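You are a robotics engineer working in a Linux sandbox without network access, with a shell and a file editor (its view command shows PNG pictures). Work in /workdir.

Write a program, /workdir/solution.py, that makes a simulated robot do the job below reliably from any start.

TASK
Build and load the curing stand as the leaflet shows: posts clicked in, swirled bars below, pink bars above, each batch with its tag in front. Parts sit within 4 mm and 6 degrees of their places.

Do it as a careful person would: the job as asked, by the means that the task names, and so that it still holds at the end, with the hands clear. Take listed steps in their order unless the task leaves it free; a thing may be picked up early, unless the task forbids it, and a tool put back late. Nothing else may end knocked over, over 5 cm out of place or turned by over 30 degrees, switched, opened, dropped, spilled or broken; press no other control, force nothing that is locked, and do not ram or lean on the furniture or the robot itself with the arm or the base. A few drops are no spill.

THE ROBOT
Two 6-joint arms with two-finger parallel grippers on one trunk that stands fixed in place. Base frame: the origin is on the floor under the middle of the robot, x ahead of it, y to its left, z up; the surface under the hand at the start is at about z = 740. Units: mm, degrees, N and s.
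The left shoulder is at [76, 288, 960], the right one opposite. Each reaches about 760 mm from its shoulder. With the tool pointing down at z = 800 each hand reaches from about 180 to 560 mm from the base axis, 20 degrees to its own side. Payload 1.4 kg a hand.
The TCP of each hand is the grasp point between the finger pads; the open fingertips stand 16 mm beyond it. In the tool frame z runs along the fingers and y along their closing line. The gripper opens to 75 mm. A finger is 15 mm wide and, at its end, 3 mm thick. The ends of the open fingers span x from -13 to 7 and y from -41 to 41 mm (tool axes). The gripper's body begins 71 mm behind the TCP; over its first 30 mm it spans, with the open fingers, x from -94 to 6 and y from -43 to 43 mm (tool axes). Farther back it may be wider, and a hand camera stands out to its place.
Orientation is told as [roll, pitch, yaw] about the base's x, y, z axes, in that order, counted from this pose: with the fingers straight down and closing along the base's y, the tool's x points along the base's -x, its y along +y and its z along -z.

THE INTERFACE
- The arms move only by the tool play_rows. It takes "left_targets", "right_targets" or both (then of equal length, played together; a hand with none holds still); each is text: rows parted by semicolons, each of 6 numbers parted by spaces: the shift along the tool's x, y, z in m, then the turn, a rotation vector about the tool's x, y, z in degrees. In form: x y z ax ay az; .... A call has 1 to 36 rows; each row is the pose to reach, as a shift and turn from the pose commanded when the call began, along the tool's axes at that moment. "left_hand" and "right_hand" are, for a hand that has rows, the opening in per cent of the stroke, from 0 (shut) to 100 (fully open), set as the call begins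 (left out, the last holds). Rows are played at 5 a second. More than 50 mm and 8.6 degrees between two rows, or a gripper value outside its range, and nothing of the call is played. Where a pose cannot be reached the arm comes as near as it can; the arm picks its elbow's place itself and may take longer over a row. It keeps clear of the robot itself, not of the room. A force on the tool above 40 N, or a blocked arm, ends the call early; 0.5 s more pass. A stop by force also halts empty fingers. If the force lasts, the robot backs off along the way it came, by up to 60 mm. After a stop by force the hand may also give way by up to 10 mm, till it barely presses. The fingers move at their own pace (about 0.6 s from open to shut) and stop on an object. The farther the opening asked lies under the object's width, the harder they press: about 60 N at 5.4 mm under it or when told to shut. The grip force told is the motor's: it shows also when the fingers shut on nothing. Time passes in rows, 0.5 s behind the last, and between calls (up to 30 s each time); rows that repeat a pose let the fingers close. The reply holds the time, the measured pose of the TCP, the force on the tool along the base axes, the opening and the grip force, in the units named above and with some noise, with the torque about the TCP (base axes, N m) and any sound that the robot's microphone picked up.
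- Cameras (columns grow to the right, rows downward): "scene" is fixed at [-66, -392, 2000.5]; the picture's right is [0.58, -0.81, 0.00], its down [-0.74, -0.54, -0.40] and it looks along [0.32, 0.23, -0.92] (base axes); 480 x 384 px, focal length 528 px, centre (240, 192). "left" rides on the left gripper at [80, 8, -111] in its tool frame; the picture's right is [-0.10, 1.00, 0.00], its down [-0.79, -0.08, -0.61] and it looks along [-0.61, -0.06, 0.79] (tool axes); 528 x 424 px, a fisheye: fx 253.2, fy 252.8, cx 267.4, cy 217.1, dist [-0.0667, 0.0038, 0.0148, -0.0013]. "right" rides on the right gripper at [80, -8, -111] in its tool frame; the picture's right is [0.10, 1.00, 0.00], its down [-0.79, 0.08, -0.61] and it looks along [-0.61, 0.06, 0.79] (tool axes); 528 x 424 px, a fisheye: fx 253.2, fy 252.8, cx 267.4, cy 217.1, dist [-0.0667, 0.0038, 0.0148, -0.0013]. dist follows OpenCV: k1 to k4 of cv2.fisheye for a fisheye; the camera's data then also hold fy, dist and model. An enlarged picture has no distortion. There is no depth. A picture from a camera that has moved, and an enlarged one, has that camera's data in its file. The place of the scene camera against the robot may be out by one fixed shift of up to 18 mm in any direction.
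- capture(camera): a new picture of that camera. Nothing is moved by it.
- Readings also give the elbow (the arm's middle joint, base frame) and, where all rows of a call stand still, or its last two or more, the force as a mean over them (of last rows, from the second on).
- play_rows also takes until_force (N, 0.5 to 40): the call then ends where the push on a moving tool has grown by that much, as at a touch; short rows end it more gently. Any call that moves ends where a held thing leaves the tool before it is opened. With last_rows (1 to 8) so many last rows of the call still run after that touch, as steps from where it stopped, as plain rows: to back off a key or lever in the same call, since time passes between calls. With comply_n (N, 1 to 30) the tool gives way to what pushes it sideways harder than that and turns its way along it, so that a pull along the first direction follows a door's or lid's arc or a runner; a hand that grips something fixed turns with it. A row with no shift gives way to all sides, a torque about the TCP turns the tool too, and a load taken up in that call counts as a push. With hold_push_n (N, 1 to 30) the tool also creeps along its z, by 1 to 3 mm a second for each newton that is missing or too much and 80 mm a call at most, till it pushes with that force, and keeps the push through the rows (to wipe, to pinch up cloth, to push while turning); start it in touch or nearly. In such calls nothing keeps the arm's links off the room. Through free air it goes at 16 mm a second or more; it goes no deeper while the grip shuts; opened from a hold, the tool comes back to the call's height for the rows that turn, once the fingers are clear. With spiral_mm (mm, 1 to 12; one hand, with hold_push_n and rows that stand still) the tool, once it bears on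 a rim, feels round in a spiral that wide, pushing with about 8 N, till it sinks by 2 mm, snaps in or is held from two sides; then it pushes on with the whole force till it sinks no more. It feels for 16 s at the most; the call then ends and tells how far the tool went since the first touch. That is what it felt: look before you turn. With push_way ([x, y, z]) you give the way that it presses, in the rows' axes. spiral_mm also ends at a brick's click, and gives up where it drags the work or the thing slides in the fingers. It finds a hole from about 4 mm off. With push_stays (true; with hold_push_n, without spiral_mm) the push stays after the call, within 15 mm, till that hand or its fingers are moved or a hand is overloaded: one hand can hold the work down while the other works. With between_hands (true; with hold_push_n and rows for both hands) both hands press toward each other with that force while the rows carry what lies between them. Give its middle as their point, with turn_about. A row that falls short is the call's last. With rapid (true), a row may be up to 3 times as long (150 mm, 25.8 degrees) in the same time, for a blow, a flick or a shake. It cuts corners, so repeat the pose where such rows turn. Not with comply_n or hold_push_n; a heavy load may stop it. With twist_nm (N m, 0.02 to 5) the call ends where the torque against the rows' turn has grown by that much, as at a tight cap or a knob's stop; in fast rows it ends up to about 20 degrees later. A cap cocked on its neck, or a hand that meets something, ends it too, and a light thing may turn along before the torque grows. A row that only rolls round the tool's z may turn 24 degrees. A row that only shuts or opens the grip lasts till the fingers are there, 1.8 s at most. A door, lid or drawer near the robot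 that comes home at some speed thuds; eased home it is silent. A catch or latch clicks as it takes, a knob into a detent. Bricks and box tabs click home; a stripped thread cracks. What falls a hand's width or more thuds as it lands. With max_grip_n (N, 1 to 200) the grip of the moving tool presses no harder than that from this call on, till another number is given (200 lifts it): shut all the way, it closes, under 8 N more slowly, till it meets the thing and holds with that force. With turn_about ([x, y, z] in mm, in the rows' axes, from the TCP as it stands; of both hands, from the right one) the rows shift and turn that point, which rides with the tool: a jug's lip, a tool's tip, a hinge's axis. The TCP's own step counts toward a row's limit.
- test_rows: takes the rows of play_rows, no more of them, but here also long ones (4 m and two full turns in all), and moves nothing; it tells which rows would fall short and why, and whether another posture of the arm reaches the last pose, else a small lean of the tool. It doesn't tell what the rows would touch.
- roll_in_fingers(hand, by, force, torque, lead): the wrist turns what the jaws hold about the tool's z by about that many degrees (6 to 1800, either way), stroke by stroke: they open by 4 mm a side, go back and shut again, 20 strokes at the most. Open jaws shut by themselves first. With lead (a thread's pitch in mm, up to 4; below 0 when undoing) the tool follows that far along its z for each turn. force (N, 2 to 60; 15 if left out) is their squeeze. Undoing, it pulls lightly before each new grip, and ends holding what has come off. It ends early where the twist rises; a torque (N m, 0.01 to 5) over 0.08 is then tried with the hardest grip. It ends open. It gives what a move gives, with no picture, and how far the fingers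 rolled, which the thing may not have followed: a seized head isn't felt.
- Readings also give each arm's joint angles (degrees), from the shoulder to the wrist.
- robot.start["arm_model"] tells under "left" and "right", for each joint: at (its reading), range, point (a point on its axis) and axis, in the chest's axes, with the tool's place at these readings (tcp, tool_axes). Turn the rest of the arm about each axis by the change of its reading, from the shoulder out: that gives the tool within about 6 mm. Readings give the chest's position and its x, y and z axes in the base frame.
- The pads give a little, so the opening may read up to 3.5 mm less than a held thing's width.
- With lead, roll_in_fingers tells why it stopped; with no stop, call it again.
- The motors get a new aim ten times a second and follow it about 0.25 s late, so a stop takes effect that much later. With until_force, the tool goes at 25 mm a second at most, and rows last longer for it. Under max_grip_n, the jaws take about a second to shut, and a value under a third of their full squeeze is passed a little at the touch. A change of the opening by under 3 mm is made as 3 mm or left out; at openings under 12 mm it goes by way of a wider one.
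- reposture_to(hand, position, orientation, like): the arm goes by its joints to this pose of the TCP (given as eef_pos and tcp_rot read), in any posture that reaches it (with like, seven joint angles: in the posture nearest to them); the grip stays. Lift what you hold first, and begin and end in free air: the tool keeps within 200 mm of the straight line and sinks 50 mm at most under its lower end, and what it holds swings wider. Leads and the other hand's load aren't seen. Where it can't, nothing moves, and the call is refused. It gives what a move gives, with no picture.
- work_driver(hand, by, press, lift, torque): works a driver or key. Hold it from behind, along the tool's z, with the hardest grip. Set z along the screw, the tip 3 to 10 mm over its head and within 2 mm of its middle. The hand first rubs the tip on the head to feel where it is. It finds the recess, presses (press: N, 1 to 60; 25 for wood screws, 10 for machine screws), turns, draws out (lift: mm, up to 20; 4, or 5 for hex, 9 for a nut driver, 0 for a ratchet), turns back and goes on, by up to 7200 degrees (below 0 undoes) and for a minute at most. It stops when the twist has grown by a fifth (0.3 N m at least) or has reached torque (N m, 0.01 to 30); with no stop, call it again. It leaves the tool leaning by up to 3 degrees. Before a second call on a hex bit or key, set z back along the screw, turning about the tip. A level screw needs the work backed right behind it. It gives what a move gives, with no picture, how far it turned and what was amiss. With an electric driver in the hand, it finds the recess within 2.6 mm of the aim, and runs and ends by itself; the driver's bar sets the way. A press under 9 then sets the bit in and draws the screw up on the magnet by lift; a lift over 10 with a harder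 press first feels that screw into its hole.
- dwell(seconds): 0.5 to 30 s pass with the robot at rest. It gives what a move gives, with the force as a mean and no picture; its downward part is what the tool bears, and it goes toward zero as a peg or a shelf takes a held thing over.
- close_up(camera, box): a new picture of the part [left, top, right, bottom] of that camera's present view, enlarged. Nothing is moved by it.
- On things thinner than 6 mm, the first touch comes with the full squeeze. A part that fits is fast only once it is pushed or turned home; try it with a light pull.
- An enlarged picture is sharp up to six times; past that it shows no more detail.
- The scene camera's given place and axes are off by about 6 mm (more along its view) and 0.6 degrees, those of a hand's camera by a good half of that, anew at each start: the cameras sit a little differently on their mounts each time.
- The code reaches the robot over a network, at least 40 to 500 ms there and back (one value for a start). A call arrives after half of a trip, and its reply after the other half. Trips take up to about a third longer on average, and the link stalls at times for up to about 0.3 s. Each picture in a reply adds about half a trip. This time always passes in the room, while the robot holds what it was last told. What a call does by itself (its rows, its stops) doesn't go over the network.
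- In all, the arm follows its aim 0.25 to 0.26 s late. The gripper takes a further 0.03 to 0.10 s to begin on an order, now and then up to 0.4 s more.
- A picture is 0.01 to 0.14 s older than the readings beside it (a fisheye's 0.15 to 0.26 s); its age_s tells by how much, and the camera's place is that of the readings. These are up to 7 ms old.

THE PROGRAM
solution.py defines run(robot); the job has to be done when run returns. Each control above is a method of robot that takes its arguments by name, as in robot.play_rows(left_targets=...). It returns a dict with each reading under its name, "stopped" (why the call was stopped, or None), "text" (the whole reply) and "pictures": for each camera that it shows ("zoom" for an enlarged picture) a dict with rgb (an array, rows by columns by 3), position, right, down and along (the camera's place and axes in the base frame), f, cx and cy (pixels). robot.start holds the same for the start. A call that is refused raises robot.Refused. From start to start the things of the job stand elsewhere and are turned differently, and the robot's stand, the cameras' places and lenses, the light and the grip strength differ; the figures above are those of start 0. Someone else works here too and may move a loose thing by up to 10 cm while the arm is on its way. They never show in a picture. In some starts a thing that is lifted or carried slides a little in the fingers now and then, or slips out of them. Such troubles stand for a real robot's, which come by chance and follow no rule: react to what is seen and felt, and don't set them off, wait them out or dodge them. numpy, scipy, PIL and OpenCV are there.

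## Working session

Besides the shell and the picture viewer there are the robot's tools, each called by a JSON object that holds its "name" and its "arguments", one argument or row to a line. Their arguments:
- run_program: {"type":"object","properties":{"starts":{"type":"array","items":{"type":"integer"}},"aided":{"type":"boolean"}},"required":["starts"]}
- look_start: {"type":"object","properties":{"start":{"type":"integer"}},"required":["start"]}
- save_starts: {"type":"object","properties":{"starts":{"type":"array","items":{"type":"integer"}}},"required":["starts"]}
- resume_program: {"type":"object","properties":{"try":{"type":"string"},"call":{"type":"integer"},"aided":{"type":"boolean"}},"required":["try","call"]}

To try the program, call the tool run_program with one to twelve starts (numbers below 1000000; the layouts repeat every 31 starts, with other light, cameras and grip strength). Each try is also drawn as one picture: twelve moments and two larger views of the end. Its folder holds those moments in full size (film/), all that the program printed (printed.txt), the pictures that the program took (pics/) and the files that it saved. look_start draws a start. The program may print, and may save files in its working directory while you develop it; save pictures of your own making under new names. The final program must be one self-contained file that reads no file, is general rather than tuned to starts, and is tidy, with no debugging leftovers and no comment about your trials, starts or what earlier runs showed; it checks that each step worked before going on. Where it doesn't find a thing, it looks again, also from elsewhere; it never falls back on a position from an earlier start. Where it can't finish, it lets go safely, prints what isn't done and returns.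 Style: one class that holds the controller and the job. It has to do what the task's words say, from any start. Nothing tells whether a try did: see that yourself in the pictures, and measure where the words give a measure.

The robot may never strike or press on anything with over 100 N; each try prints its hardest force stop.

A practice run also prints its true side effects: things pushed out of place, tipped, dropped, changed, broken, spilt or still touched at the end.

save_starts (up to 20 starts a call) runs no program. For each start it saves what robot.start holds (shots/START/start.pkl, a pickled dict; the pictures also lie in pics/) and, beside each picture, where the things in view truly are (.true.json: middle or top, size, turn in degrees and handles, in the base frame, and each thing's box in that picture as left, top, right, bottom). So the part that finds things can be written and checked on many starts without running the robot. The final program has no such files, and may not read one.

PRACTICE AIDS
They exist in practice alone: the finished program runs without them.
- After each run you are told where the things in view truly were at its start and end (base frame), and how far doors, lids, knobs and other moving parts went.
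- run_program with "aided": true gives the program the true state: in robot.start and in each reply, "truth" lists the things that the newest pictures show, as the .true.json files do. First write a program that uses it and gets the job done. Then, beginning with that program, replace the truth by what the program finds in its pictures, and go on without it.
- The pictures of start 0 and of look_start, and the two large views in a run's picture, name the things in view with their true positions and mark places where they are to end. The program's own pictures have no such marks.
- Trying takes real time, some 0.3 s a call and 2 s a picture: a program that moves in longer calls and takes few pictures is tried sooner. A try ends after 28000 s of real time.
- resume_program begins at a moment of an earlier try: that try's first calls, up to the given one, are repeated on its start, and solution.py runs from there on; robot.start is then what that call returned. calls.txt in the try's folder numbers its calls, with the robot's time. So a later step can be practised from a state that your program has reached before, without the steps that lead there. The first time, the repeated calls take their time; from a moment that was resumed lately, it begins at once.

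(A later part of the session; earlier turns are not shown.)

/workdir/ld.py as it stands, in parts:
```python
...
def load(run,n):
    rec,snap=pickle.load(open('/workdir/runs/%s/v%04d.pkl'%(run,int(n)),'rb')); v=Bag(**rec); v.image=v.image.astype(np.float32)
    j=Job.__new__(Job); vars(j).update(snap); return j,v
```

```bash
cd /workdir && cat parts/c_seeing.py
```

```text
# ---------------------------------------------------------------- the controller and the job

# What the filter holds for an arm: joint offsets, their change with reach and height, a shift of the
# shoulder, a turn of the tool, and a rest that holds only near the latest picture.
ARM_SPREAD = np.r_[0.7, [2.0] * 5, [0.3] * 6, 2, 2, 3, [0.3] * 3, [1.3] * 3, [0.3] * 3]
ARM_STATES = len(ARM_SPREAD)
LYING = np.array([1, 1, 0.003, 0.001, 0.001, 0.2])      # relative freedom of a thing on a level support
MAP_STEP = 2.0
STIFFNESS = np.array([80, 80, 80, 12, 12, 12])          # of the joints, in N m per radian
PULSE_GAIN = 0.6        # a pulse moves a joint by this share of what it asks beyond the friction
LOST_AIM = np.diag(np.array([3, 3, 3, 0.7, 0.7, 0.7]) ** 2)     # doubt about the commanded pose at the start or after a stop
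REACHES = (22, 5, 4, 3, 2, 2, 2)        # pixels scanned in the rounds of a fit; the first is a rough search

REST = {hand: pose((300, 420 * SIDE[hand], 970), DOWN) for hand in SIDE}
# How a part is handled: its width between the fingers, its weight, the grip's height in its frame and force, how far
# the fingers rise to clear it, how deep it sits, how far its underside lies below its origin, the room wanted round the
# fingers, the miss allowed over its seat, how far it may be off when seen anew where it stood and in the fingers,
# the steps in which its seat is sought, and whether its seat is so narrow that it takes enlarged pictures.
BAR_STYLE = Bag(width=28, weight=1.3, height=13, force=30, clear=42, depth=9, foot=BAR[2], room=4,
                slack=np.array([0.9, 0.7, 2.5, 1.5, 1.2, 0.6]), spread=np.array([2.5, 2.5, 0.75, 0.25, 0.25, 2]),
                play=np.array([2, 0.4, 3, 0.4, 2.5, 0.4]), stride=(2.2, 1.2), narrow=False)
TAG_STYLE = Bag(width=50, weight=0, height=13, force=15, clear=34, depth=12, foot=TAG[2], room=2.5,
                slack=np.array([0.3, 0.35, 2.5, 1.5, 1.5, 0.5]), spread=np.array([1.5, 1.5, 0.3, 0.3, 2, 1.5]),
                play=np.array([0.03, 0.4, 3, 1.5, 2.5, 0.4]), stride=(0.35, 0.5), narrow=True)
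STYLES = {'swirled bar': BAR_STYLE, 'pink bar': BAR_STYLE, 'swirl tag': TAG_STYLE, 'rose tag': TAG_STYLE,
          'post': Bag(width=16, weight=0.15, height=POST_BODY - 18, force=200, clear=60, depth=PEG_DOWN, foot=PEG_DOWN, room=4,
                      slack=np.array([0.6, 0.5, 2.5, 1.5, 1.5, 4]), spread=np.array([1.5, 1.5, 0.2, 0.1, 0.1, 0.01]),
                      play=np.array([0.03, 0.4, 3, 0.3, 0.25, 0.01]), stride=(0.7, 0.9), narrow=True),
          'green shelf': Bag(width=16, weight=2.0, height=14, force=200, clear=30, depth=PEG_UP, foot=0, room=1.5,
                             slack=np.array([0.45, 0.45, 2.5, 0.6, 1.2, 0.2]), spread=None,
                             play=np.array([2, 0.5, 2.5, 1, 2.5, 0.5]), stride=(0.6, 0.8), narrow=False)}
# The share of its outline that has to be borne out for a part to count as seen.
PROOF = {'swirled bar': 0.7, 'pink bar': 0.5, 'swirl tag': 0.7, 'rose tag': 0.6, 'post': 0.55, 'green shelf': 0.66}
PARTS = {'swirled bar': 6, 'swirl tag': 1, 'post': 4, 'green shelf': 1, 'pink bar': 6, 'rose tag': 1}
BATCH = {'left': 'swirled bar', 'right': 'pink bar'}
GRASP_SLACK = np.array([1.0, 1.0, 2.0, 1.5, 1.5, 1.2])
POST_LEAN, POST_SHORT = 15.0, 0.8       # a post lands leaning ahead by this angle, this far short of the hole's middle
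BAR_AHEAD = 1.0         # a bar is lined up so far ahead, since it draws back as it comes down
SEARCH = np.array([(0, 0), (1, 0), (-1, 0), (2, 0), (-2, 0), (0, 1), (0, -1), (1, -1), (-1, 1), (1, 1), (-1, -1), (0, 0)])
HOVER = 4.0             # height over a seat's mouth at which a part is lined up


class Trouble(Exception):
    """A step did not work out; missing is the part, if any, that has to be looked for."""

    def __init__(self, message, missing=None):
        super().__init__(message)
        self.missing = missing


class Job:
    def __init__(self, robot):
        self.robot, self.reply = robot, robot.start
        self.aim = {hand: self.reading(hand) for hand in SIDE}
        self.nominal_mount = {hand: inv(self.reading(hand)) @ self.camera_pose(robot.start['pictures'][hand])
                              for hand in SIDE}
        self.mount = dict(self.nominal_mount)
        self.last_look = dict(self.aim)
        self.aim_doubt = {hand: LOST_AIM for hand in SIDE}
        self.stickiness = {hand: np.array([0.15, 0.05, 0, 0, 0, 0]) for hand in SIDE}
        self.parts, self.task = [], Bag(hand='right')
        self.bottom, self.green, self.rack = self.marks = [
            self.new_part(kind) for kind in ('bottom shelf', 'green shelf', 'rack')]
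        self.table = Bag(T=None, number=len(self.marks))
        self.cov = np.diag(np.r_[ARM_SPREAD, ARM_SPREAD, np.zeros(6 * len(self.marks) + 6)] ** 2)
        self.state = np.zeros(len(self.cov))
        self.keep_out = [(np.eye(4), np.array([((0, -2000, 0), (2000, 2000, TABLE - 1))]))]

    def new_part(self, kind, T=None):
        """T is the part's pose, grip its pose in the hand that holds it, seat its pose on the base that carries it."""
        self.parts.append(Bag(kind=kind, T=T, hand=None, grip=None, base=None, seat=None, stripes=None,
                              done=False, number=len(self.parts)))
        return self.parts[-1]

    # ------------------------------------------------------------ where the hands truly are

    def reading(self, hand):
        turn = Rotation.from_euler('xyz', self.reply[hand + '_tcp_rot'], degrees=True).as_matrix()
        return pose(self.reply[hand + '_eef_pos'], turn @ DOWN)

    def angles(self, hand):
        swing, lift, _, elbow, pitch, sway, roll = self.reply[hand + '_joint angles']
        return np.array([-SIDE[hand] * swing, lift, elbow, pitch, SIDE[hand] * (sway - 90), SIDE[hand] * roll])

    def opening(self, hand):
        return self.reply[hand + '_opening']

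    @staticmethod
    def camera_pose(picture):
        u, _, vt = np.linalg.svd(np.c_[picture['right'], picture['down'], picture['along']])
        return pose(picture['position'], u @ vt)

    def arm_states(self, hand):
        return np.arange(ARM_STATES) + ARM_STATES * (hand == 'right')

    def mark_states(self, mark):
        return np.arange(6) + 2 * ARM_STATES + 6 * mark.number

    def error_rows(self, hand, read):
        """The matrix that turns the filter's state into the step from a read pose to the true one."""
        J = chain(hand, joints(hand, read))[1]
        reach = (np.hypot(*(read[:2, 3] - shoulder(hand)[:2])) - 400) / 150
        rows = np.zeros((6, len(self.state)))
        rows[:, self.arm_states(hand)] = np.c_[J, J[:, 1:4] * reach, J[:, 1:4] * (read[2, 3] - 900) / 100,
                                               np.eye(6)[:, :3], np.eye(6)[:, 3:] @ read[:3, :3], np.eye(6)]
        return rows

    def true_pose(self, hand, read=None):
        read = self.reading(hand) if read is None else read
        return nudged(read, self.error_rows(hand, read) @ self.state)

    def read_pose(self, hand, T):
        """What the arm reads when the tool is truly at T."""
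        read = T
        for _ in range(3):
            read = nudged(read, offset(self.true_pose(hand, read), T))
        return read

    def doubt(self, mark, spread, afresh=False):
        """Widens the filter's doubt about a landmark's pose; afresh drops all it knew of it."""
        k = self.mark_states(mark)
        if afresh:
            self.cov[k], self.cov[:, k] = 0, 0
        self.cov[k, k] += np.asarray(spread) ** 2

    def pin_table(self):
        """Gives the table the frame of the bottom shelf as it lies now, so that what is learnt later moves both alike."""
        source = np.arange(len(self.state))
        source[self.mark_states(self.table)] = self.mark_states(self.bottom)
        self.table.T, self.cov = self.bottom.T, self.cov[np.ix_(source, source)]

    # ------------------------------------------------------------ seeing

    def view_from(self, hand, picture):
        gains = white_balance(picture['rgb'])
        return Bag(hand=hand, read=self.reading(hand), tool=self.true_pose(hand), mount=self.mount[hand], gains=gains,
                   opening=self.opening(hand), image=softened(picture['rgb']) * gains, lens=picture)

    def enlarged(self, view, point):
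        """The view's surroundings of a point, three times as large."""
        u, v = (int(n) for n in np.clip(pixels_of(view, point), 88, np.array(view.image.shape[1::-1]) - 88))
        picture = self.robot.close_up(camera=view.hand, box=[u - 88, v - 88, u + 88, v + 88])['pictures']['zoom']
        mount = view.mount @ pose(R=(inv(self.camera_pose(view.lens)) @ self.camera_pose(picture))[:3, :3])
        return Bag(**{**vars(view), 'mount': mount, 'image': softened(picture['rgb']) * view.gains, 'lens': picture})

    def capture(self, hand):
        return self.view_from(hand, self.robot.capture(camera=hand)['pictures'][hand])

    def look(self, hand):
        view = self.capture(hand)
        self.register(view)
        return view

    def calibrate(self, views):
        """Finds where a camera sits on its hand from the outline of the fingers."""
        nominal = mount = self.nominal_mount[views[0].hand]
        prior = np.diag(np.array([3, 2, 4, 0.25, 0.25, 0.25]) ** -2.0)
        for reach in (12, 9, 6, 3, 2, 2):
            bare = [Bag(image=view.image, lens=view.lens, tool=np.eye(4), mount=mount) for view in views]
            steps, J = map(np.concatenate, zip(*(self.scan(b, placed(inv(mount), finger_outline(view.opening)), mount, reach)
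                                                 for b, view in zip(bare, views))))
            mount = nudged(mount, improvement(steps, -J, prior, offset(nominal, mount))[0])
        self.mount[views[0].hand] = mount
        for view in views:
            view.mount = mount

    def pose_in(self, view, part):
        if part.hand is None:
            return part.T
        return (view.tool if part.hand == view.hand else self.true_pose(part.hand)) @ part.grip

    def clear_sight(self, view, points, own=None, behind=0.0):
        """Which points show in the view, not hidden by the hand or by a part other than own."""
        eye = (view.tool @ view.mount)[:3, 3]
        clear = in_picture(view, points)
        covers = [(view.tool, hand_boxes(view.opening), 1.5)]
        covers += [(self.pose_in(view, part), BOXES[part.kind], 1.5) for part in self.parts
                   if part is not own and part.T is not None and own is not False]
        for T, boxes, grow in covers:
            back = inv(T)
            clear[clear] = ~crosses(apply(back, points[clear]), apply(back, eye), boxes, grow, behind)
        return clear

    def showing(self, view, part, T):
        """The samples of a part's outline, in its own frame, that the view shows with the part at T."""
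        eye = apply(inv(T), (view.tool @ view.mount)[:3, 3])
        rows = outline(part.kind, eye)
        if part.stripes is not None:
            rows = np.r_[rows[np.abs(rows[:, 4]) < 0.5], part.stripes]
        if part.kind != 'post':
            rows = rows[~crosses(rows[:, :3], eye, BOXES[part.kind], -0.5)]
        return rows[self.clear_sight(view, apply(T, rows[:, :3]), part, 3.0)]

    def find_foot(self, view, bar):
        """Corrects the grip of a bar that still stands on the table: its near end begins at the outermost edge."""
        T, (x, _, z) = view.tool @ bar.grip, BAR
        T[2, 3] = TABLE + np.abs(T[2, :3]) @ BAR
        steps, J = self.scan(self.enlarged(view, apply(T, (-x, 0, -z))), line((-x, -10, -z), (-x, 10, -z), (-1, 0, -1), ANY, 1), T, 27)
        peak = peaks(np.median(steps, 0)[None])[0]
        pixels = (np.nonzero(peak >= min(2.2 * np.median(steps[:, -20:]), peak.max()))[0][-1] - len(peak) // 2) / 2
        shift = pixels / (J[:, :3].mean(0) @ T[:3, 0])
        self.note('foot', T[2, 3] - (view.tool @ bar.grip)[2, 3], shift)
        bar.grip = inv(view.tool) @ T @ pose((shift if abs(shift) < 5 else 0, 0, 0))

    def learn_stripes(self, view, bar):
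        """Takes the stripes of a held bar as its outline, in place of the cross edges that they look like."""
        T, (x, _, z), rows = view.tool @ bar.grip, BAR, []
        for y, sense in product((-9, -3, 3, 9), (-1, 1)):
            rows += [line((-x, y, 2 - z), (-x, y, z - 3), (0, 0, sense), BRIGHT, 0.4), line((3 - x, y, z), (x - 3, y, z), (sense, 0, 0), BRIGHT, 0.5)]
        rows = np.vstack(rows)
        rows[:, 3:6] = 0, 1, 0
        steps = self.scan(view, rows, T, 1)[0]
        rows = rows[(steps.argmax(1) == 3) & (steps[:, 3] > 8) & self.clear_sight(view, apply(T, rows[:, :3]), bar)]
        bar.stripes = rows if len(rows) > 20 else None

    @staticmethod
    def scan(view, rows, T, reach):
        """The colour steps across outline samples placed at T, and their pixels' gradients for a step of T."""
        rows = placed(T, rows)
        steps, gradient = edge_steps(view, rows, reach)
        return steps, lever(rows[:, :3], T[:3, 3], gradient)

    def fit(self, views, part, start, spread, pivot=None):
        """The part's pose by its outline, and the share of that outline which the pictures bear out.

        The spread tells how far it may be from start, along its own axes and turned about its origin or a pivot."""
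        root = np.kron(np.eye(2), start[:3, :3]) * spread
        if pivot is not None:
            root[:3, 3:] = np.radians(np.cross(root[3:, 3:].T, start[:3, 3] - pivot)).T
        T, support, cov = start, 0.0, root @ root.T
        for k, reach in enumerate(REACHES):
            if k in (0, 1, 3):
                shown = [(view, rows) for view in views for rows in [self.showing(view, part, T)] if len(rows)]
            if sum(len(rows) for _, rows in shown) < 12:
                return start, 0.0
            steps, J = map(np.concatenate, zip(*(self.scan(view, rows, T, reach) for view, rows in shown)))
            if k == 0:
                T = nudged(T, consensus(steps, J, cov))
            else:
                T = nudged(T, improvement(steps, J, np.linalg.inv(cov), offset(start, T))[0])
                support = borne_out(steps).mean()
        return T, support

    def top_view(self, view, grid):
        """The view laid onto a grid of points, and where the hand and the picture's rim leave it clear."""
        coarse = grid[::2, ::2]
        clear = self.clear_sight(view, coarse.reshape(-1, 3), False).reshape(coarse.shape[:2]).astype(np.uint8)
        return (cv2.GaussianBlur(sample(view.image, pixels_of(view, grid)), (0, 0), 0.6),
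                cv2.erode(clear, None).repeat(2, 0).repeat(2, 1)[:len(grid), :grid.shape[1]])

    def search(self, views, kind, start, span, turns, count=1):
        """The likeliest poses of a level part within span (x, y) of start, by the outline of its top."""
        rows = placed(pose(R=start[:3, :3]), outline(kind, start[2, :3] * 1e5 + 1e-3))
        rows = rows[rows[:, 2] > rows[:, 2].max() - 2]
        wooden = kind in SHELF_OUTLINE or kind == 'rack'
        radius = int(np.linalg.norm(rows[:, :2], axis=1).max() / MAP_STEP) + 5
        xs, ys = (np.arange(-n, n + 1) * MAP_STEP for n in np.array(span) // MAP_STEP + radius)
        grid = np.stack(np.meshgrid(xs, ys, [rows[:, 2].mean()], indexing='ij'), -1)[:, :, 0] + start[:3, 3]
        edges, seen, tint = 0, 1e-3, np.ones(grid.shape[:2])
        for view in views:
            top, clear = self.top_view(view, grid)
            slope = np.gradient(top, axis=0) + 1j * np.gradient(top, axis=1)
            if wooden:
                step = -slope @ rows[0, 9:]
            else:
                step = (slope ** 2).mean(2) + 1.5 * (slope[..., 0] - slope[..., 2]) ** 2
                tint = np.minimum(tint, np.where(clear, unlike_table(top), 1))
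            weight = clear * unit((view.tool @ view.mount)[:3, 3] - grid)[..., 2] ** 4
            edges, seen = edges + weight * step / (np.abs(step) + (12 if wooden else 30)), seen + weight
        edges, tint = edges / seen, cv2.morphologyEx(tint, cv2.MORPH_CLOSE, np.ones((5, 5)))
        field = cv2.GaussianBlur(np.dstack([edges.real, edges.imag, tint * (seen > 2e-3)]).astype(np.float32), (0, 0), 0.8)
        scores = []
        for turn in turns:
            turned = placed(pose(R=rz(turn)), rows)
            out = unit(turned[:, 6:8])
            way = (out @ [1, 1j]) ** (1 if wooden else 2)
            kernel = np.zeros((2 * radius + 1, 2 * radius + 1, 3), np.float32)
            for shift, value in ((0, np.c_[way.real, way.imag, 0 * way.real]), (-3, [0, 0, 1.5 * (not wooden)]), (4, [0, 0, -1.5 * (not wooden)])):
                np.add.at(kernel, tuple(np.round((turned[:, :2] + shift * out).T / MAP_STEP).astype(int) + radius), value)
            scores.append(cv2.matchTemplate(field, kernel, cv2.TM_CCORR))
        best, which, poses = np.max(scores, 0), np.argmax(scores, 0), []
        for _ in range(count):
            i, j = np.unravel_index(best.argmax(), best.shape)
            poses.append(nudged(start, np.r_[xs[i + radius], ys[j + radius], 0, 0, 0, turns[which[i, j]]]))
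            best[max(i - 4, 0):i + 5, max(j - 4, 0):j + 5] = -np.inf
        return poses

    def register(self, view, guesses=None):
        """Fits the landmarks in a view and updates the filter with them; says which bore the fit out."""
        hand, near = view.hand, self.arm_states(view.hand)[-6:]
        keep = np.exp(-np.linalg.norm(offset(self.last_look[hand], view.read) * [1, 1, 1, 3, 3, 3]) / 120 - 0.03)
        self.last_look[hand] = view.read
        self.state[near] *= keep
        self.cov[near] *= keep
        self.cov[:, near] *= keep
        self.cov[near, near] += (1 - keep ** 2) * ARM_SPREAD[-6:] ** 2
        marks = [mark for mark in self.marks if mark.T is not None and mark.hand is None]
        for mark in marks:
            self.doubt(mark, (0.05 if mark is self.rack else 0.15) * LYING)
        marks, G, before, step, after, support = self.agree(view, marks, guesses or {}, 0.3)
        if not marks:
            bars = [part for part in self.parts if part.base is self.table and part.T is not None and 'bar' in part.kind]
            bars.sort(key=lambda bar: -len(self.showing(view, bar, bar.T)))
            marks, G, before, step, after, support = self.agree(view, bars[:3], {}, 0.55)
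        gain = self.cov @ G.T @ np.linalg.inv(before)
        self.state += gain @ step
        self.cov -= gain @ (before - after) @ gain.T
        for mark in self.marks + [self.table]:
            k = self.mark_states(mark)
            if mark.T is not None:
                mark.T, self.state[k] = nudged(mark.T, self.state[k]), 0
        self.carry_along()
        view.tool = nudged(view.read, G[:6] @ (self.state - gain @ step) + step[:6])
        view.support = {mark.kind: share for mark, share in zip(marks, support)}

    def carry_along(self):
        for part in self.parts[len(self.marks):]:
            if part.base is not None and part.T is not None:
                part.T = part.base.T @ part.seat

    def agree(self, view, marks, guesses, least):
        """Aligns the view with those of the parts that it bears out; a part that is no landmark counts as roughly known."""
        while True:
            G, noise = self.error_rows(view.hand, view.read), [0.15, 0.15, 0.15, 0.06, 0.06, 0.06]
            for mark in marks:
                if mark.number < len(self.marks):
                    G, noise = np.r_[G, np.eye(len(self.state))[self.mark_states(mark)]], noise + [0.05] * 3 + [0.02] * 3
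                else:
                    rows = riding(mark.T[:3, 3] - self.table.T[:3, 3]) @ np.eye(len(self.state))[self.mark_states(self.table)]
                    G, noise = np.r_[G, rows], noise + [2, 2, 0.2, 0.1, 0.1, 1]
            before = G @ self.cov @ G.T + np.diag(np.square(noise))
            step, after, support = self.align(view, marks, guesses, before)
            if min(support, default=1) >= least:
                return marks, G, before, step, after, support
            marks = [mark for mark, share in zip(marks, support) if share >= least]

    def align(self, view, marks, guesses, before):
        """The steps of the tool and the landmarks that best explain a view, their covariance and support."""
        expected, prior = self.error_rows(view.hand, view.read) @ self.state, np.linalg.inv(before)
        step = np.concatenate([np.zeros(6)] + [offset(m.T, guesses.get(m.kind, m.T)) for m in marks])
        for k, reach in enumerate((9, 7, 5) + REACHES[1:] if guesses else REACHES):
            view.tool = nudged(view.read, expected + step[:6])
            poses = [nudged(mark.T, step[6 * i + 6:6 * i + 12]) for i, mark in enumerate(marks)]
            if k in (0, 1, 3):
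                shown = [self.showing(view, mark, T) for mark, T in zip(marks, poses)]
            used = [i for i, rows in enumerate(shown) if len(rows) >= 25]
            if not used:
                return 0 * step, before, [0.0] * len(marks)
            scans = [self.scan(view, shown[i], poses[i], reach) for i in used]
            steps, own = map(np.concatenate, zip(*scans))
            owner = np.repeat(used, [len(shown[i]) for i in used])
            arms = np.array([T[:3, 3] - view.tool[:3, 3] for T in poses])[owner]
            J = np.hstack([-own - np.c_[0 * arms, np.radians(np.cross(arms, own[:, :3]))]]
                          + [own * (owner == i)[:, None] for i in range(len(marks))])
            if reach == REACHES[0]:
                step = step + consensus(steps, J, before)
            else:
                change, after = improvement(steps, J, prior, step)
                step = step + change
        return step, after, [borne_out(steps)[owner == i].mean() if i in used else 0.0 for i in range(len(marks))]

    def colours(self, views, T, points):
        """The colours, from all views that show them, of points given in the frame T."""
        points = apply(T, points)
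        return np.concatenate([sample(v.image, pixels_of(v, points)[None])[0][self.clear_sight(v, points, False)]
                               for v in views])

    def find_shelves(self, view):
        """Poses for the shelves that a view shows well, told apart by their end blocks."""
        guesses = {}
        ends = [(x, y, SHELF_TOP) for x in range(-24, 25, 8) for y in (-158, -150, 150, 158)]
        for T in self.search([view], 'green shelf', pose((380, 0, TABLE)), (220, 260), np.arange(-21, 22, 3), 14):
            T, support = self.fit([view], self.green, T, [4, 4, 5, 2, 2, 1.5])
            dots = self.colours([view], T, ends)
            for kind, fits in (('green shelf', dots[:, 1] > dots[:, 0] + 12), ('bottom shelf', dots[:, 0] > dots[:, 2] + 45)):
                if len(dots) < 7 or support < 0.45 or fits.mean() < 0.75:
                    continue
                score = support * len(self.showing(view, self.green, T)) ** 0.5
                if score > guesses.get(kind, (0, None))[0]:
                    guesses[kind] = score, T
        return {kind: T for kind, (_, T) in guesses.items()}

    def adopt(self, view, guesses):
        """Registers a view from guessed poses; a landmark that is new or far from its place starts afresh."""
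        for mark in self.marks:
            if mark.kind in guesses:
                T = guesses[mark.kind]
                allowed = 8 + 4 * np.sqrt((lambda G: (G @ self.cov @ G.T).diagonal())(self.error_rows(view.hand, view.read))[:3].sum())
                if mark.T is None or np.linalg.norm(offset(mark.T, T)[:2]) > allowed:
                    mark.T = pose((*T[:2, 3], TABLE + (RACK[2] if mark is self.rack else 0)), rz(heading(T)))
                    self.doubt(mark, 50 * LYING, afresh=True)
        self.register(view, guesses)

    def find_rack(self, view):
        start = pose((*apply(self.bottom.T, (120, 0, 0))[:2], TABLE + RACK[2]))
        fits = [self.fit([view], self.rack, T, 9 * LYING) for T in self.search([view], 'rack', start, (70, 120), np.arange(-15, 16, 2), 4)]
        T, support = max(fits, key=lambda fit: fit[1])
        return {'rack': T} if support > 0.5 else {}

    def occupied(self, points, but=None):
        """Whether one of the points lies in a known part."""
        return any(inside(points, part.T, BOXES[part.kind]).any() for part in self.parts
                   if part is not but and part.T is not None and part.hand is None)

    def candidates(self, views, kind, start, span, spread):
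        """(support, kind, pose) of what is shaped like a bar or a tag near start and is no known part, best first."""
        half, found = BOXES[kind][0, 1], []
        body, top = lattice((8 - half).clip(None, 0), (half - 8).clip(0), 12), lattice((-35, -9, 30), (35, 9, 30), 6)
        shape = Bag(kind='swirled bar' if 'bar' in kind else kind, stripes=None)

        def looks_like(T):
            return soap_kind(self.colours(views, T, top)) if 'bar' in kind else kind

        for T in self.search(views, shape.kind, start, span, np.arange(-90, 90, 6), 100):
            if not self.occupied(apply(T, body)) and looks_like(T):
                T, support = self.fit(views, shape, T, spread)
                if support > PROOF.get(looks_like(T), 1) + 0.08:
                    found.append((support, looks_like(T), T))
        return sorted(found, key=lambda item: -item[0])
```

```bash
cd /workdir && cat parts/d_moving.py parts/e_job.py; cat dev.py whole.py
```

```text
    # ------------------------------------------------------------ moving

    def note(self, *words):
        pass

    def play(self, hand, aims, opening=None, **options):
        """Commands the tool through the poses, one to a row; False where the robot stopped on the way."""
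        skin_points = hand_points(round(max(self.opening(hand), opening or 0)))
        if opening is not None:
            options[hand + '_hand'] = float(np.clip(opening / 0.75, 0, 100))
        aims = list(aims)
        for _ in range(len(aims) // 12 + 6):
            path = [self.aim[hand]]
            while aims and len(path) <= 36:
                step = offset(path[-1], aims[0])
                share = 1 / (int(max(np.linalg.norm(step[:3]) / 44, np.linalg.norm(step[3:]) / 8.3)) + 1)
                aim = aims.pop(0) if share == 1 else nudged(path[-1], share * step)
                intrusion = np.clip(1 - gap(apply(aim, skin_points), ROBOT), 0, 5)
                path.append(pose((intrusion, 0, 0)) @ aim)
            rows = [offset(np.eye(4), inv(path[0]) @ aim) * [1e-3, 1e-3, 1e-3, 1, 1, 1] for aim in path[1:]]
            options[hand + '_targets'] = ';'.join(' '.join('%.5f' % v for v in row) for row in rows)
            self.reply = self.robot.play_rows(**options)
            short = re.search(r'out of reach.*?row (\d+)', self.reply['text'])
            way = np.linalg.norm(offset(path[0], path[-1]) * [1, 1, 1, 3, 3, 3])
            self.aim[hand], self.aim_doubt[hand] = path[-1], self.aim_doubt[hand] + LOST_AIM * (0.002 + way / 4000)
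            if short or self.reply['stopped']:
                self.aim[hand], self.aim_doubt[hand] = self.reading(hand), 4 * LOST_AIM
            if 'heard' in self.reply['text'] or self.reply['stopped']:
                self.note('STOP', self.reply['stopped'], [l for l in self.reply['text'].split('\n') if 'heard' in l], self.opening(hand))
            self.check_hold(hand)
            if self.reply['stopped']:
                return False
            if short:
                self.note('SHORT', len(path) - 1, [l[55:] for l in self.reply['text'].split('\n') if 'out of reach' in l])
                aims = path[int(short[1]) + 2:] + aims
            if not aims:
                break
        return True

    def check_hold(self, hand):
        part = self.held(hand)
        if part and (self.opening(hand) < 0.6 * STYLES[part.kind].width or 'left the tool' in (self.reply['stopped'] or '')):
            part.T, part.hand = self.true_pose(hand) @ part.grip, None
            raise Trouble('the %s slipped out' % part.kind, part)

    def posture(self, hand, T, least_bend=0.0):
        return joints(hand, self.read_pose(hand, T), least_bend)

    def aim_for(self, hand, q, lead=0.0, push=(0, 0, 0)):
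        """The command, led by some degrees, under which the arm rests at q and pushes so with the foot of its load."""
        part, (T, J), torque = self.held(hand), chain(hand, q), 0
        if part:
            style = STYLES[part.kind]
            arm = T[:3, :3] @ apply(part.grip, (0, 0, -style.foot))
            torque = (np.degrees(J[:3].T) @ np.add(push, (0, 0, style.weight)) + J[3:].T @ np.cross(arm, push)) / 1000
        return chain(hand, q + lead + np.degrees(torque / STIFFNESS))[0]

    def correct_aim(self, hand, lack, scatter):
        """Learns where the commanded pose truly is from the degrees by which joints fell short of their places."""
        H, P = np.linalg.inv(chain(hand, self.angles(hand))[1]), self.aim_doubt[hand]
        gain = P @ H.T @ np.linalg.inv(H @ P @ H.T + np.diag(scatter ** 2))
        self.aim[hand], self.aim_doubt[hand] = nudged(self.aim[hand], -gain @ lack), P - gain @ H @ P

    def glide(self, hand, targets, pace=35.0, opening=None, by_joints=False, push=(0, 0, 0)):
        """Moves the tool through true poses, on straight lines or by its joints, leading each by its friction."""
        corners = [self.reading(hand)] + [self.read_pose(hand, T) for T in targets]
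        mark, sense, aims = joints(hand, corners[0]), np.zeros(6), []
        for A, B in zip(corners, corners[1:]):
            step, a, b = offset(A, B), joints(hand, A), joints(hand, B)
            n = int(1.5 * max(np.linalg.norm(step[:3]) / pace, np.linalg.norm(step[3:]) / 6, np.abs(b - a).max() / 7)) + 2
            for u in np.minimum(np.arange(1, n + 2) / n, 1):
                u = u * u * (3 - 2 * u)
                q = a + u * (b - a) if by_joints else joints(hand, nudged(A, step * u))
                moved = np.abs(q - mark) > 0.06
                sense, mark = np.where(moved, np.sign(q - mark), sense), np.where(moved, q, mark)
                aims.append(self.aim_for(hand, q, sense * friction(q), push))
        arrived = self.play(hand, aims, opening)
        self.note('glide', hand, offset(corners[-1], self.reading(hand)), 'q', q, q - self.angles(hand), sense)
        if arrived and by_joints:
            self.correct_aim(hand, q - self.angles(hand), np.where(sense, 0.2, 0.8))
        return arrived

    def misses(self, hand, goal, tip, swing):
        """The miss of a point of the tool from its place in the read pose goal, and the joints' effect on it.

        With swing the sideways miss is taken from the arc that the shoulder alone would describe."""
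        now, J = self.reading(hand), chain(hand, self.angles(hand))[1]
        rows = riding(now[:3, :3] @ tip)
        arc = rows[:3] @ J[:, 1]
        rows[:2] -= swing * np.outer(arc[:2] / arc[2], rows[2])
        return rows @ offset(now, goal), rows @ J

    def pulse(self, hand, step):
        """Turns the joints by a small step with a short pulse, after which friction holds them."""
        q = self.angles(hand)
        pulse = np.sign(step) * (friction(q) + self.stickiness[hand]) + step / PULSE_GAIN
        if not self.play(hand, [self.aim_for(hand, q, pulse)] * 2 + [self.aim_for(hand, q + step)]):
            return False
        lack = (q + step - self.angles(hand)) / PULSE_GAIN
        self.pulsed(hand, q, step, pulse)
        self.correct_aim(hand, lack, np.where(step, 0.3 + 0.5 * np.abs(step), 1.5))
        self.stickiness[hand] = np.clip(self.stickiness[hand] + 0.25 * np.clip(lack * np.sign(step), -0.4, 0.4), -0.4, 0.6)
        return True

    def shoulder_turn(self, hand, q, height):
        """The step of the joints that lifts the tool by the shoulder alone."""
        return np.eye(6)[1] * height / chain(hand, q)[1][2, 1]

    def trim(self, hand, T, slack, tip=PAD, swing=False, pulses=20):
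        """Pulses the joints until the tool is at a true pose.

        All joints make the rough steps; the light ones of the wrist make the fine ones."""
        goal, trace = self.read_pose(hand, T), []
        for _ in range(pulses):
            miss, J = self.misses(hand, goal, tip, swing)
            share = np.abs(miss) / slack
            trace.append('%.1f%s' % (share.max(), 'xyzrpw'[share.argmax()]))
            if share.max() < 1:
                break
            if share[2:5].max() > 1 or np.abs(miss[:2]).max() > 2.2:
                J = J / [[1.5], [1.5], [2], [0.5], [0.5], [0.5]]
                step = np.linalg.solve(J.T @ J + 0.3 * np.eye(6), J.T @ (miss / [1.5, 1.5, 2, 0.5, 0.5, 0.5]))
                step[np.abs(step) < 0.15] = 0
                trace[-1] += '*'
            else:
                step = np.r_[0, 0, 0, np.linalg.solve(J[[0, 1, 5], 3:], (miss * (share > 0.6))[[0, 1, 5]])]
                step[np.abs(step) < 0.3 * np.abs(step).max()] = 0
            if not self.pulse(hand, step / max(np.abs(step).max() / 1.5, 1)):
                break
        self.note('trim', hand, ' '.join(trace), offset(goal, self.reading(hand)), 'st', self.stickiness[hand])

    def pulsed(self, *a):
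        pass

    def swung(self, hand, T, height):
        """The true pose that lies so much higher than T by a turn of the shoulder alone."""
        q = self.posture(hand, T)
        return self.true_pose(hand, chain(hand, q + self.shoulder_turn(hand, q, height))[0])

    def swing(self, hand, height):
        """Raises or lowers the tool by the shoulder alone: friction holds the other joints, so the way is exact."""
        q = self.angles(hand)
        turn = self.shoulder_turn(hand, q, height)
        lead = np.sign(turn) * friction(q)
        return self.play(hand, [self.aim_for(hand, q, lead + u * turn) for u in (0.3, 0.55, 0.75, 0.9, 1, 1)])

    def press(self, hand, q, forces):
        """Pushes straight down from the posture q with one force after the other."""
        return self.play(hand, [self.aim_for(hand, q, push=(0, 0, -force)) for force in forces])

    def set_fingers(self, hand, opening, force=None):
        options = {} if force is None else {'max_grip_n': force}
        self.play(hand, [self.aim[hand]] * (2 if opening else 6), opening, **options)

    # ------------------------------------------------------------ finding a way

    def reaches(self, hand, T, margin=6.0):
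        return joint_margin(self.posture(hand, T)) >= margin

    def obstacles(self, but=None):
        return solids([(part.T, BOXES[part.kind]) for part in self.parts
                       if part.T is not None and part.hand is None and part is not but] + self.keep_out)

    def clearance(self, hand, T, carried, obstacles):
        """How far points carried by the tool at T stay from the table, the robot and the obstacles."""
        points = apply(T, carried)
        room = gap(points, obstacles)
        return min(room, gap(apply(self.read_pose(hand, T), carried), ROBOT)) if points[:, 0].min() < 210 else room

    def route(self, hand, start, goal, carried, obstacles):
        """The corners of a clear and low way by the joints from start to goal; None if there is none.

        It passes higher than a bar stands and keeps 14 mm from everything, except near its ends."""
        ends = [(T[:3, 3], min(self.clearance(hand, T, carried, obstacles) - 2.5, 1.5)) for T in (start, goal)]

        def tool_at(q):
            return self.true_pose(hand, chain(hand, q)[0])

        def passable(a, b):
            step = offset(tool_at(a), tool_at(b))
            n = int(max(np.linalg.norm(step[:3]) / 10, np.linalg.norm(step[3:]) / 4)) + 1
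            for k in sorted(range(1, n + 1), key=lambda k: k % 4):
                T = tool_at(a + (b - a) * k / n)
                needed = min(14, *(least + 0.2 * np.linalg.norm(T[:2, 3] - p[:2]) for p, least in ends))
                if self.clearance(hand, T, carried, obstacles) < needed:
                    return False
            return True

        def lifts(T, height):
            """Postures over T at a height: straight up, or leaning or drawn aside, as far as the arm reaches."""
            outward = unit((T[:3, 3] - shoulder(hand)) * [1, 1, 0])
            ahead, lean = np.eye(6)[0], np.r_[0, 0, 0, np.cross(outward, [0, 0, 1])]
            for step in (0 * lean, 15 * lean, 30 * ahead, -30 * ahead, 30 * lean, 15 * lean - 40 * ahead, 70 * ahead):
                q = self.posture(hand, nudged(raised(T, max(height - T[2, 3], 0)), step), 18).clip(JOINT_LOW, JOINT_HIGH)
                if passable(self.posture(hand, T), q):
                    yield q

        heights = [start[2, 3], goal[2, 3]]
        if np.linalg.norm(offset(start, goal)[:2]) > 40:
            heights += [TABLE + 2 * BAR[2] + 10 - (carried @ T[2, :3]).min() for T in (start, goal)]
        for height in np.arange(min(max(heights), 1000), 1030, 20):
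            ups = list(islice(lifts(start, height), 3))
            for down in islice(lifts(goal, height), 3 if ups else 0):
                for up in ups:
                    if passable(up, down):
                        corners = [start, tool_at(up), tool_at(down), goal]
                        return [B for A, B in zip(corners, corners[1:]) if np.abs(offset(A, B)).max() > 1] or [goal]
        return None

    def held(self, hand):
        return next((part for part in self.parts if part.hand == hand), None)

    @staticmethod
    def loaded_hand(kind, grip):
        """Points on the skin of the hand and of the part that it holds."""
        return np.vstack([hand_points(STYLES[kind].width)] + [apply(grip, skin(low, high, 14)) for low, high in BOXES[kind]])

    def travel(self, hand, goal, opening=None):
        """Takes the tool, with what it holds, round everything to a true pose."""
        other = 'left' if hand == 'right' else 'right'
        if np.linalg.norm(self.true_pose(other)[:3, 3] - REST[other][:3, 3]) > 40 and goal is not REST[hand]:
            self.travel(other, REST[other])
        if opening and opening < self.opening(hand) - 3:
            self.set_fingers(hand, opening)
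        part = self.held(hand)
        carried = self.loaded_hand(part.kind, part.grip) if part else hand_points(opening or round(self.opening(hand)))
        corners = self.route(hand, self.true_pose(hand), goal, carried, self.obstacles())
        if corners is None:
            raise Trouble('the %s hand finds no clear way' % hand)
        if not self.glide(hand, corners, 30 if part else 40, opening, by_joints=True):
            raise Trouble('the %s hand was stopped: %s' % (hand, self.reply['stopped']))
    # ------------------------------------------------------------ finding the parts

    def look_from(self, hand, place, yaw=0.0, tilt=0.0, opening=None):
        """A view from a place, or from the nearest one toward the resting place that the arm reaches."""
        T = pose(place, tool_turn(yaw, tilt))
        for _ in range(40):
            if self.reaches(hand, T, 8):
                break
            T = nudged(T, np.r_[8 * unit((REST[hand][:3, 3] - T[:3, 3]) * [1, 1, 0]), 0, 0, 0])
        self.travel(hand, T, opening)
        return self.capture(hand)

    def survey_shelves(self, hand):
        first = self.view_from(hand, self.robot.start['pictures'][hand])
        first.opening = self.robot.start[hand + '_opening']
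        middle = 0.0 if self.bottom.T is None else self.bottom.T[1, 3]
        for x, y in ((340, 50), (320, -70), (320, 160), (400, 50), (270, 50)):
            view = self.look_from(hand, (x, middle + y * SIDE[hand], 985), opening=75)
            self.calibrate([first, view])
            self.adopt(view, self.find_shelves(view))
            if view.support.get('bottom shelf', 0) > 0.7 and self.green.T is not None:
                return
        raise Trouble('the shelves were not found')

    def survey_rack(self, hand):
        for x, y in ((45, 70), (20, 0), (60, 130)):
            view = self.look_from(hand, (*apply(self.bottom.T, (x, y * SIDE[hand], 0))[:2], 915), tilt=22)
            self.register(view)
            if self.rack.T is None and (guess := self.find_rack(view)):
                self.adopt(view, guess)
            if self.rack.T is not None:
                return view
        raise Trouble('the rack was not found')

    def survey_bars(self, kind, hand):
        """Looks along the table on the hand's side, and further afield while bars are missing."""
        bars, views = [part for part in self.parts if part.kind == kind and not part.done], []
        for bar in bars:
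            bar.T = bar.stripes = None
        for y, xs in ((215, (70, -60, -180)), (310, (-150, -30, 70)), (120, (100, -30, -160))):
            for x in xs:
                place = self.bottom.T[:2, 3] + (x, y * SIDE[hand])
                views.append(self.look_from(hand, (*place, 915 if y > 200 else 960), -80 * SIDE[hand], opening=75))
                self.register(views[-1])
            start = pose((410, self.bottom.T[1, 3] + (y + 35) * SIDE[hand], TABLE + BAR[2]))
            for support, seen, T in self.candidates(views, kind, start, (270, 150), 2.5 * LYING * [1, 1, 1, 1, 1, 5]):
                if bars and seen == kind and not self.occupied(apply(T, lattice(3 - BAR, BAR - 3, 12))):
                    self.note('bar', kind, support, T[:2, 3], heading(T))
                    self.set_at(bars.pop(), self.table, T)
            if not bars:
                return
        raise Trouble('a %s was not found' % kind, bars[0])

    def views_round(self, hand, place):
        """Views of a place from above, from one side after the other."""
        for x, y in ((0, 0), (-20, 90), (-20, -90), (110, 0), (-90, 0)):
            view = self.look_from(hand, (max(place[0] + x, 290), place[1] + y, 985), opening=None if self.held(hand) else 75)
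            self.register(view)
            yield view

    def refind_mark(self, mark, hand):
        """Looks for a shelf or the rack that has been moved or has fallen."""
        others = [other.T[:3, 3] for other in self.marks if other is not mark]
        levels = [TABLE + (RACK[2] if mark is self.rack else 0)]
        if mark is self.green and mark.T[2, 3] > TABLE + POST_BODY:
            levels.append(TABLE + SHELF_TOP + POST_BODY)
        for view in self.views_round(hand, mark.T[:2, 3]):
            if view.support.get(mark.kind, 0) < 0.75:
                trials = [T for z in levels for T in self.search([view], mark.kind, pose((*mark.T[:2, 3], z), rz(heading(mark.T))),
                                                                 (200, 140), np.arange(-45, 46, 3), 14)]
                fits = [(*self.fit([view], mark, T, [4, 4, 3, 1.5, 1.5, 1.5]), T[2, 3]) for T in trials
                        if np.linalg.norm(others - T[:3, 3], axis=1).min() > 70]
                T, support, z = max(fits, key=lambda fit: fit[1] * len(self.showing(view, mark, fit[0])) ** 0.5, default=(None, 0, 0))
                self.note('refind', mark.kind, support, None if T is None else offset(mark.T, T))
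                if support > 0.5:
                    mark.T = pose((*T[:2, 3], z), rz(heading(T)))
                    self.doubt(mark, 50 * LYING, afresh=True)
                    self.carry_along()
                    self.register(view, {mark.kind: T})
            if view.support.get(mark.kind, 0) >= 0.75:
                return
        raise Trouble('the %s was not found again' % mark.kind)

    def refind_part(self, part, hand):
        """Looks for a bar or a tag that has been moved or has fallen, on the table and on the shelves."""
        last, views, foot = part.T, [], STYLES[part.kind].foot
        if part.base is self.rack:
            return self.refind_mark(self.rack, hand)
        part.T = part.stripes = None
        grounds = [(self.table, TABLE + foot, (2.5, 2.5, 0.01, 0.01, 1, 2.5))]
        if 'bar' in part.kind:
            grounds += [(shelf, shelf.T[2, 3] + 12 + foot, (2.5, 2.5, 4, 6, 4, 2.5)) for shelf in (self.bottom, self.green)]
        for view in self.views_round(hand, last[:2, 3]):
            views.append(view)
            found = [(support, T, base) for base, z, spread in grounds if len(views) > 2
                     for support, kind, T in self.candidates(views, part.kind, pose((*last[:2, 3], z), rz(heading(last))), (150, 150), spread)
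                     if kind == part.kind and (base is self.table or (np.abs(apply(inv(base.T), T[:3, 3])[:2]) < (57, 170)).all())]
            if found:
                support, T, base = max(found, key=lambda item: item[0])
                self.note('refound', part.kind, support, offset(last, T))
                return self.set_at(part, base, T)
        if 'bar' not in part.kind:
            raise Trouble('the %s was not found again' % part.kind)
        self.survey_bars(part.kind, 'left' if part.kind == BATCH['left'] else 'right')

    def of_kind(self, kind):
        return [part for part in self.parts if part.kind == kind and part.T is not None]

    @staticmethod
    def set_in(part, base, seat):
        part.T, part.base, part.seat = base.T @ seat, base, seat

    def set_at(self, part, base, T):
        self.set_in(part, base, inv(base.T) @ T)

    def survey(self):
        rack_views = []
        self.rest()
        for hand in ('left', 'right'):
            self.survey_shelves(hand)
            rack_views.append(self.survey_rack(hand))
            if hand == 'left':
                self.pin_table()
                for y in RACK_POSTS:
                    self.set_in(self.new_part('post'), self.rack, pose((0, y, RACK[2] - 2)))
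            for _ in POCKETS:
                self.new_part(BATCH[hand])
            self.survey_bars(BATCH[hand], hand)
        seats = [pose((0, y, 15)) for y in RACK_TAGS]
        face = lattice((-1.5, -20, 0), (-1.5, 20, 16), 4)
        seats.sort(key=lambda seat: np.median(self.colours(rack_views, self.rack.T @ seat, face) @ PINK))
        for kind, seat in zip(('swirl tag', 'rose tag'), seats):
            self.set_in(self.new_part(kind), self.rack, seat)
        self.fence()

    def fence(self):
        """Keeps the hands off the leaflet, which leans back behind all the parts, and off the next workplace."""
        foot = max(self.rack.T[0, 3] + 50, *(part.T[0, 3] + 15 for part in self.parts))
        self.keep_out += [(pose((foot, self.bottom.T[1, 3], TABLE), ry(30)), np.array([((0, -300, 40), (60, 300, 330))], float)),
                         (pose(self.bottom.T[:3, 3]), np.array([((-260, -700, 0), (200, -415, 70))], float))]

"""development wrapper: logs, overlays, checkpoints"""
import pickle,glob,time,os,traceback
import numpy as np
np.set_printoptions(precision=2,suppress=True,linewidth=220)
import core
from core import *
LOG=open('log.txt','w')
class Proxy:
    def __init__(s,r): s._r=r; s.n=0; s.start=r.start; s.Refused=r.Refused; s.truth=None
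    def __getattr__(s,k):
        f=getattr(s._r,k)
        def g(**kw):
            s.n+=1; r=f(**kw)
            if 'truth' in r: s.truth=r['truth']
            return r
        return g
def fmt(x):
    if isinstance(x,dict): return ' '.join(f'{k[0]}{fmt(v)}' for k,v in x.items())
    if isinstance(x,(float,np.floating)): return '%.2f'%x
    if isinstance(x,(np.ndarray,list,tuple)):
        try: return '['+' '.join('%.1f'%v if abs(v)>=3 else '%.2f'%v for v in np.ravel(x))+']'
        except Exception: return str(x)
    return str(x)
def draw(j,v,sc=2,extra=()):
    im=np.clip(v.image[:,:,::-1],0,255).astype(np.uint8); im=cv2.resize(im,None,fx=sc,fy=sc,interpolation=cv2.INTER_CUBIC)
    for p,T in [(p,j.pose_in(v,p)) for p in j.parts if p.T is not None]+list(extra):
        rows=j.showing(v,p,T)
        if not len(rows): continue
        w=borne_out(j.scan(v,rows,T,2)[0])
        for u,ww in zip(pixels_of(v,apply(T,rows[:,:3])),w):
            x,y=((u+.5)*sc).astype(int); im[max(y-1,0):y+1,max(x-1,0):x+1]=(255,0,0) if ww>.4 else (0,0,255)
    return im
class Dev(Job):
    def __init__(s,robot):
        s.pend=None; s.rec=[]
        super().__init__(Proxy(robot))
    def note(s,*w): print(s.robot.n,'%.0f'%s.reply['t'],*[fmt(x) for x in w],file=LOG,flush=True)
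    def flush(s):
        if s.pend is not None:
            v,n=s.pend; s.pend=None
            cv2.imwrite('o%04d.jpg'%n,draw(s,v))
            rec=dict(vars(v)); rec['lens']={k:x for k,x in v.lens.items() if k!='rgb'}; rec['image']=np.clip(v.image,0,255).astype(np.uint8)
            pickle.dump((rec,s.snapshot()),open('v%04d.pkl'%n,'wb'))
    def view_from(s,h,pic):
        s.flush(); v=super().view_from(h,pic); s.pend=(v,s.robot.n); return v
    def play(s,*a,**k):
        s.flush(); return super().play(*a,**k)
    def register(s,v,g=None):
        pre=s.true_pose(v.hand,v.read); super().register(v,g); s.note('look',v.hand,v.tool[:3,3],'jump',offset(pre,v.tool),v.support)
    def snapshot(s):
        d={k:v for k,v in vars(s).items() if k not in('robot','pend','rec')}; d['reply']={k:v for k,v in s.reply.items() if k!='pictures'}; return d
    def checkpoint(s,name):
        s.flush(); pickle.dump(s.snapshot(),open('ck%04d_%s.pkl'%(s.robot.n,name),'wb')); s.note('CHECKPOINT',name)
    @classmethod
    def restore(cls,robot,path):
        s=cls.__new__(cls); vars(s).update(pickle.load(open(path,'rb'))); s.pend=None; s.robot=Proxy(robot); s.defaults(); s.robot.n=int(os.path.basename(path)[2:6]); return s
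    def zoomed(s,v,part,T,base,under):
        im=np.clip(v.image[:,:,::-1],0,255).astype(np.uint8).copy()
        for p,X in ((part,T),(base,under)):
            rows=s.showing(v,p,X)
            if len(rows):
                for u,w in zip(pixels_of(v,apply(X,rows[:,:3])),borne_out(s.scan(v,rows,X,2)[0])): im[int(u[1]+.5),int(u[0]+.5)]=(255,255,0) if w>.4 else (0,0,255)
        cv2.imwrite('z%04d.png'%s.robot.n,im)
        rec=dict(vars(v)); rec['lens']={k:x for k,x in v.lens.items() if k!='rgb'}; rec['image']=np.clip(v.image,0,255).astype(np.uint8); rec['partT']=T; rec['under']=under
        pickle.dump((rec,s.snapshot()),open('v%04d.pkl'%s.robot.n,'wb'))
    def pulsed(s,h,q,step,pulse): s.note('  pulse',step,s.angles(h)-q)
    def defaults(s):
        for k,v in dict(aim_doubt={hand: 4*LOST_AIM for hand in SIDE},stickiness={hand: np.array([0.15, 0.05, 0, 0, 0, 0]) for hand in SIDE}).items():
            if not hasattr(s,k): setattr(s,k,v)
def guarded(j,f):
    try: f()
    except Exception: traceback.print_exc(file=LOG); LOG.flush(); print(traceback.format_exc().split('\n')[-2][-150:])
    j.flush(); j.checkpoint('end')
import sys; sys.path.insert(0,'/workdir')
from dev import *
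def run(robot):
    j=Dev(robot); guarded(j,j.work)
```

```bash
cd /workdir && python3 -c "
import json,glob
f=sorted(glob.glob('shots/0/pics/*scene*.true.json'))[0]
d=json.load(open(f))
for t in (d if isinstance(d,list) else d.get('things',d)):
    if 'tag' in json.dumps(t): print(t)
"; cat dry.py; cat leans.py; ls runs | tail -5; ls runs/$(ls runs | tail -1) | head -20
```

```text
{'name': 'batch tag', 'centre': [538.0, 32.0, 764.0], 'size': [50.0, 3.0, 36.0], 'yaw': -94.0, 'tilt': 0, 'foot_top_z': [746.0, 782.0], 'box': [229, 119, 244, 135]}
{'name': 'batch tag', 'centre': [520.0, -238.0, 764.0], 'size': [50.0, 3.0, 36.0], 'yaw': -94.0, 'tilt': 0, 'foot_top_z': [746.0, 782.0], 'box': [309, 177, 326, 193]}
"""kinematic dry run: no vision, perfect arm"""
from off import *
import sys
class Dry(Job):
    def __init__(s,lay,verbose=True):
        st=pickle.load(open('/workdir/shots/0/start.pkl','rb')); super().__init__(Bag(start=st)); s.log=[]; s.verbose=verbose
        for h in SIDE: setread(s,h,REST[h]); s.reply[h+'_grip_force']=0
        s.reply['text']='click'
        s.bottom.T,s.green.T,s.rack.T=lay['bottom'],lay['green'],lay['rack']
        s.pin_table()
        for y in RACK_POSTS: s.set_in(s.new_part('post'),s.rack,pose((0,y,RACK[2]-2)))
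        for k,T in lay['bars']: s.set_at(s.new_part(k),s.table,T)
        for k,y in (('swirl tag',135),('rose tag',-135)): s.set_in(s.new_part(k),s.rack,pose((0,y,15)))
        s.fence()
    def note(s,*w):
        if w[0]=='plan': s.log.append('%s%d%s t%.0f%s%s%s'%(w[1][:2],w[2],w[3][0].upper(),w[8],' l%d'%w[10] if w[10] else '','@%d,%d,%d'%tuple(np.round(w[12])) if abs(w[12][:2]).max()>1 or w[1].endswith('bar') and w[12][2]>14 else '','!!' if w[-1]<2 else '!' if w[-1]<3 else '~' if w[-1]<8 else ''))
    def glide(s,h,Ts,pace=0,opening=None,by_joints=False):
        setread(s,h,Ts[-1],opening or s.opening(h)); return True
    def trim(s,h,T,*a,**k): s.glide(h,[T])
    def angles(s,h): return joints(h,s.reading(h))
    def swing(s,h,z): return s.glide(h,[raised(s.true_pose(h),z)])
    def press(s,*a): return True
    def set_fingers(s,h,o,f=None): s.reply[h+'_opening']=o or STYLES[s.cur.kind].width
    def take(s,plan): s.cur=plan.part; super().take(plan)
    def look(s,h): return Bag(tool=s.true_pose(h))
    def follow(s,*a): return True
    def check_grip(s,*a): pass
    def fit(s,v,p,T,sp): return T,1
    def put(s,part,base,seat):
        s.travel(part.hand,raised(s.hover(part,base.T@(seat if base is s.table else s.mouth(part.kind,seat))),6)); s.glide(part.hand,[base.T@seat@inv(part.grip)])
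    def stand(s,part,seat): s.put(part,s.table,seat)
    def recover(s,t): raise RuntimeError('trouble')
    def find_foot(s,*a): pass
    def capture(s,h): return None
    def learn_stripes(s,*a): pass
def layout(n,shift=(0,0)):
    t=all_truth(n); L={'bars':[]}; S=np.r_[shift,0]
    for x in t:
        T=pose(np.array(x['centre'])+S,rz(x['yaw']+90))
        if 'shelf' in x['name']: L['bottom' if 'bottom' in x['name'] else 'green']=T@pose((8.5,0,-8))
        elif 'bar' in x['name']: L['bars'].append(('swirled bar' if 'swirl' in x['name'] else 'pink bar',T@pose(R=rz(90))))
    tags=[x for x in t if 'tag' in x['name']]
    L['rack']=pose(np.mean([x['centre'] for x in tags],0)-[0,0,15]+S,rz(tags[0]['yaw']+90))
    return L
if __name__=='__main__':
    for n in map(int,sys.argv[1:]):
        j=Dry(layout(n)); t=time.time()
        try: j.build(); r='OK'
        except Trouble as e: r='FAIL %s (%s)'%(e,[f.name for f in __import__('traceback').extract_tb(e.__traceback__)][2:])
        print(n,r,'%.0fs'%(time.time()-t),' | '.join(j.log),flush=True)
import sys,re
for run in sys.argv[1:]:
    cur=None
    for l in open(run+'/log.txt'):
        w=l.split()
        if len(w)<3: continue
        if w[2]=='plan':
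            lean=float(w[w.index('lean')+1]); cur=[run[5:],w[0],w[3],w[5],'t',w[w.index('tilt')+1],'lean',lean,' '.join(w[w.index('at')+1:])] if abs(lean)>=7 and 'bar' in l else None; n=0
        if cur and w[2]=='closed': cur+=['closed',w[3]]
        if cur and w[2]=='grip' and 'closed' in cur: print(*cur,'grip',' '.join(w[5:])); cur=None
033_start36
033_start39
033_start40
033_start63
033_start65
calls.txt
ck0023_swirled_bar.pkl
ck0087_swirled_bar.pkl
ck0162_swirled_bar.pkl
ck0190_swirled_bar.pkl
ck0270_swirled_bar.pkl
ck0360_swirled_bar.pkl
ck0381_swirl_tag.pkl
ck0412_rose_tag.pkl
ck0430_post.pkl
ck0467_post.pkl
ck0506_post.pkl
ck0564_post.pkl
ck0609_green_shelf.pkl
ck0646_pink_bar.pkl
ck0701_pink_bar.pkl
ck0751_pink_bar.pkl
ck0777_pink_bar.pkl
ck0808_pink_bar.pkl
ck0838_pink_bar.pkl
```

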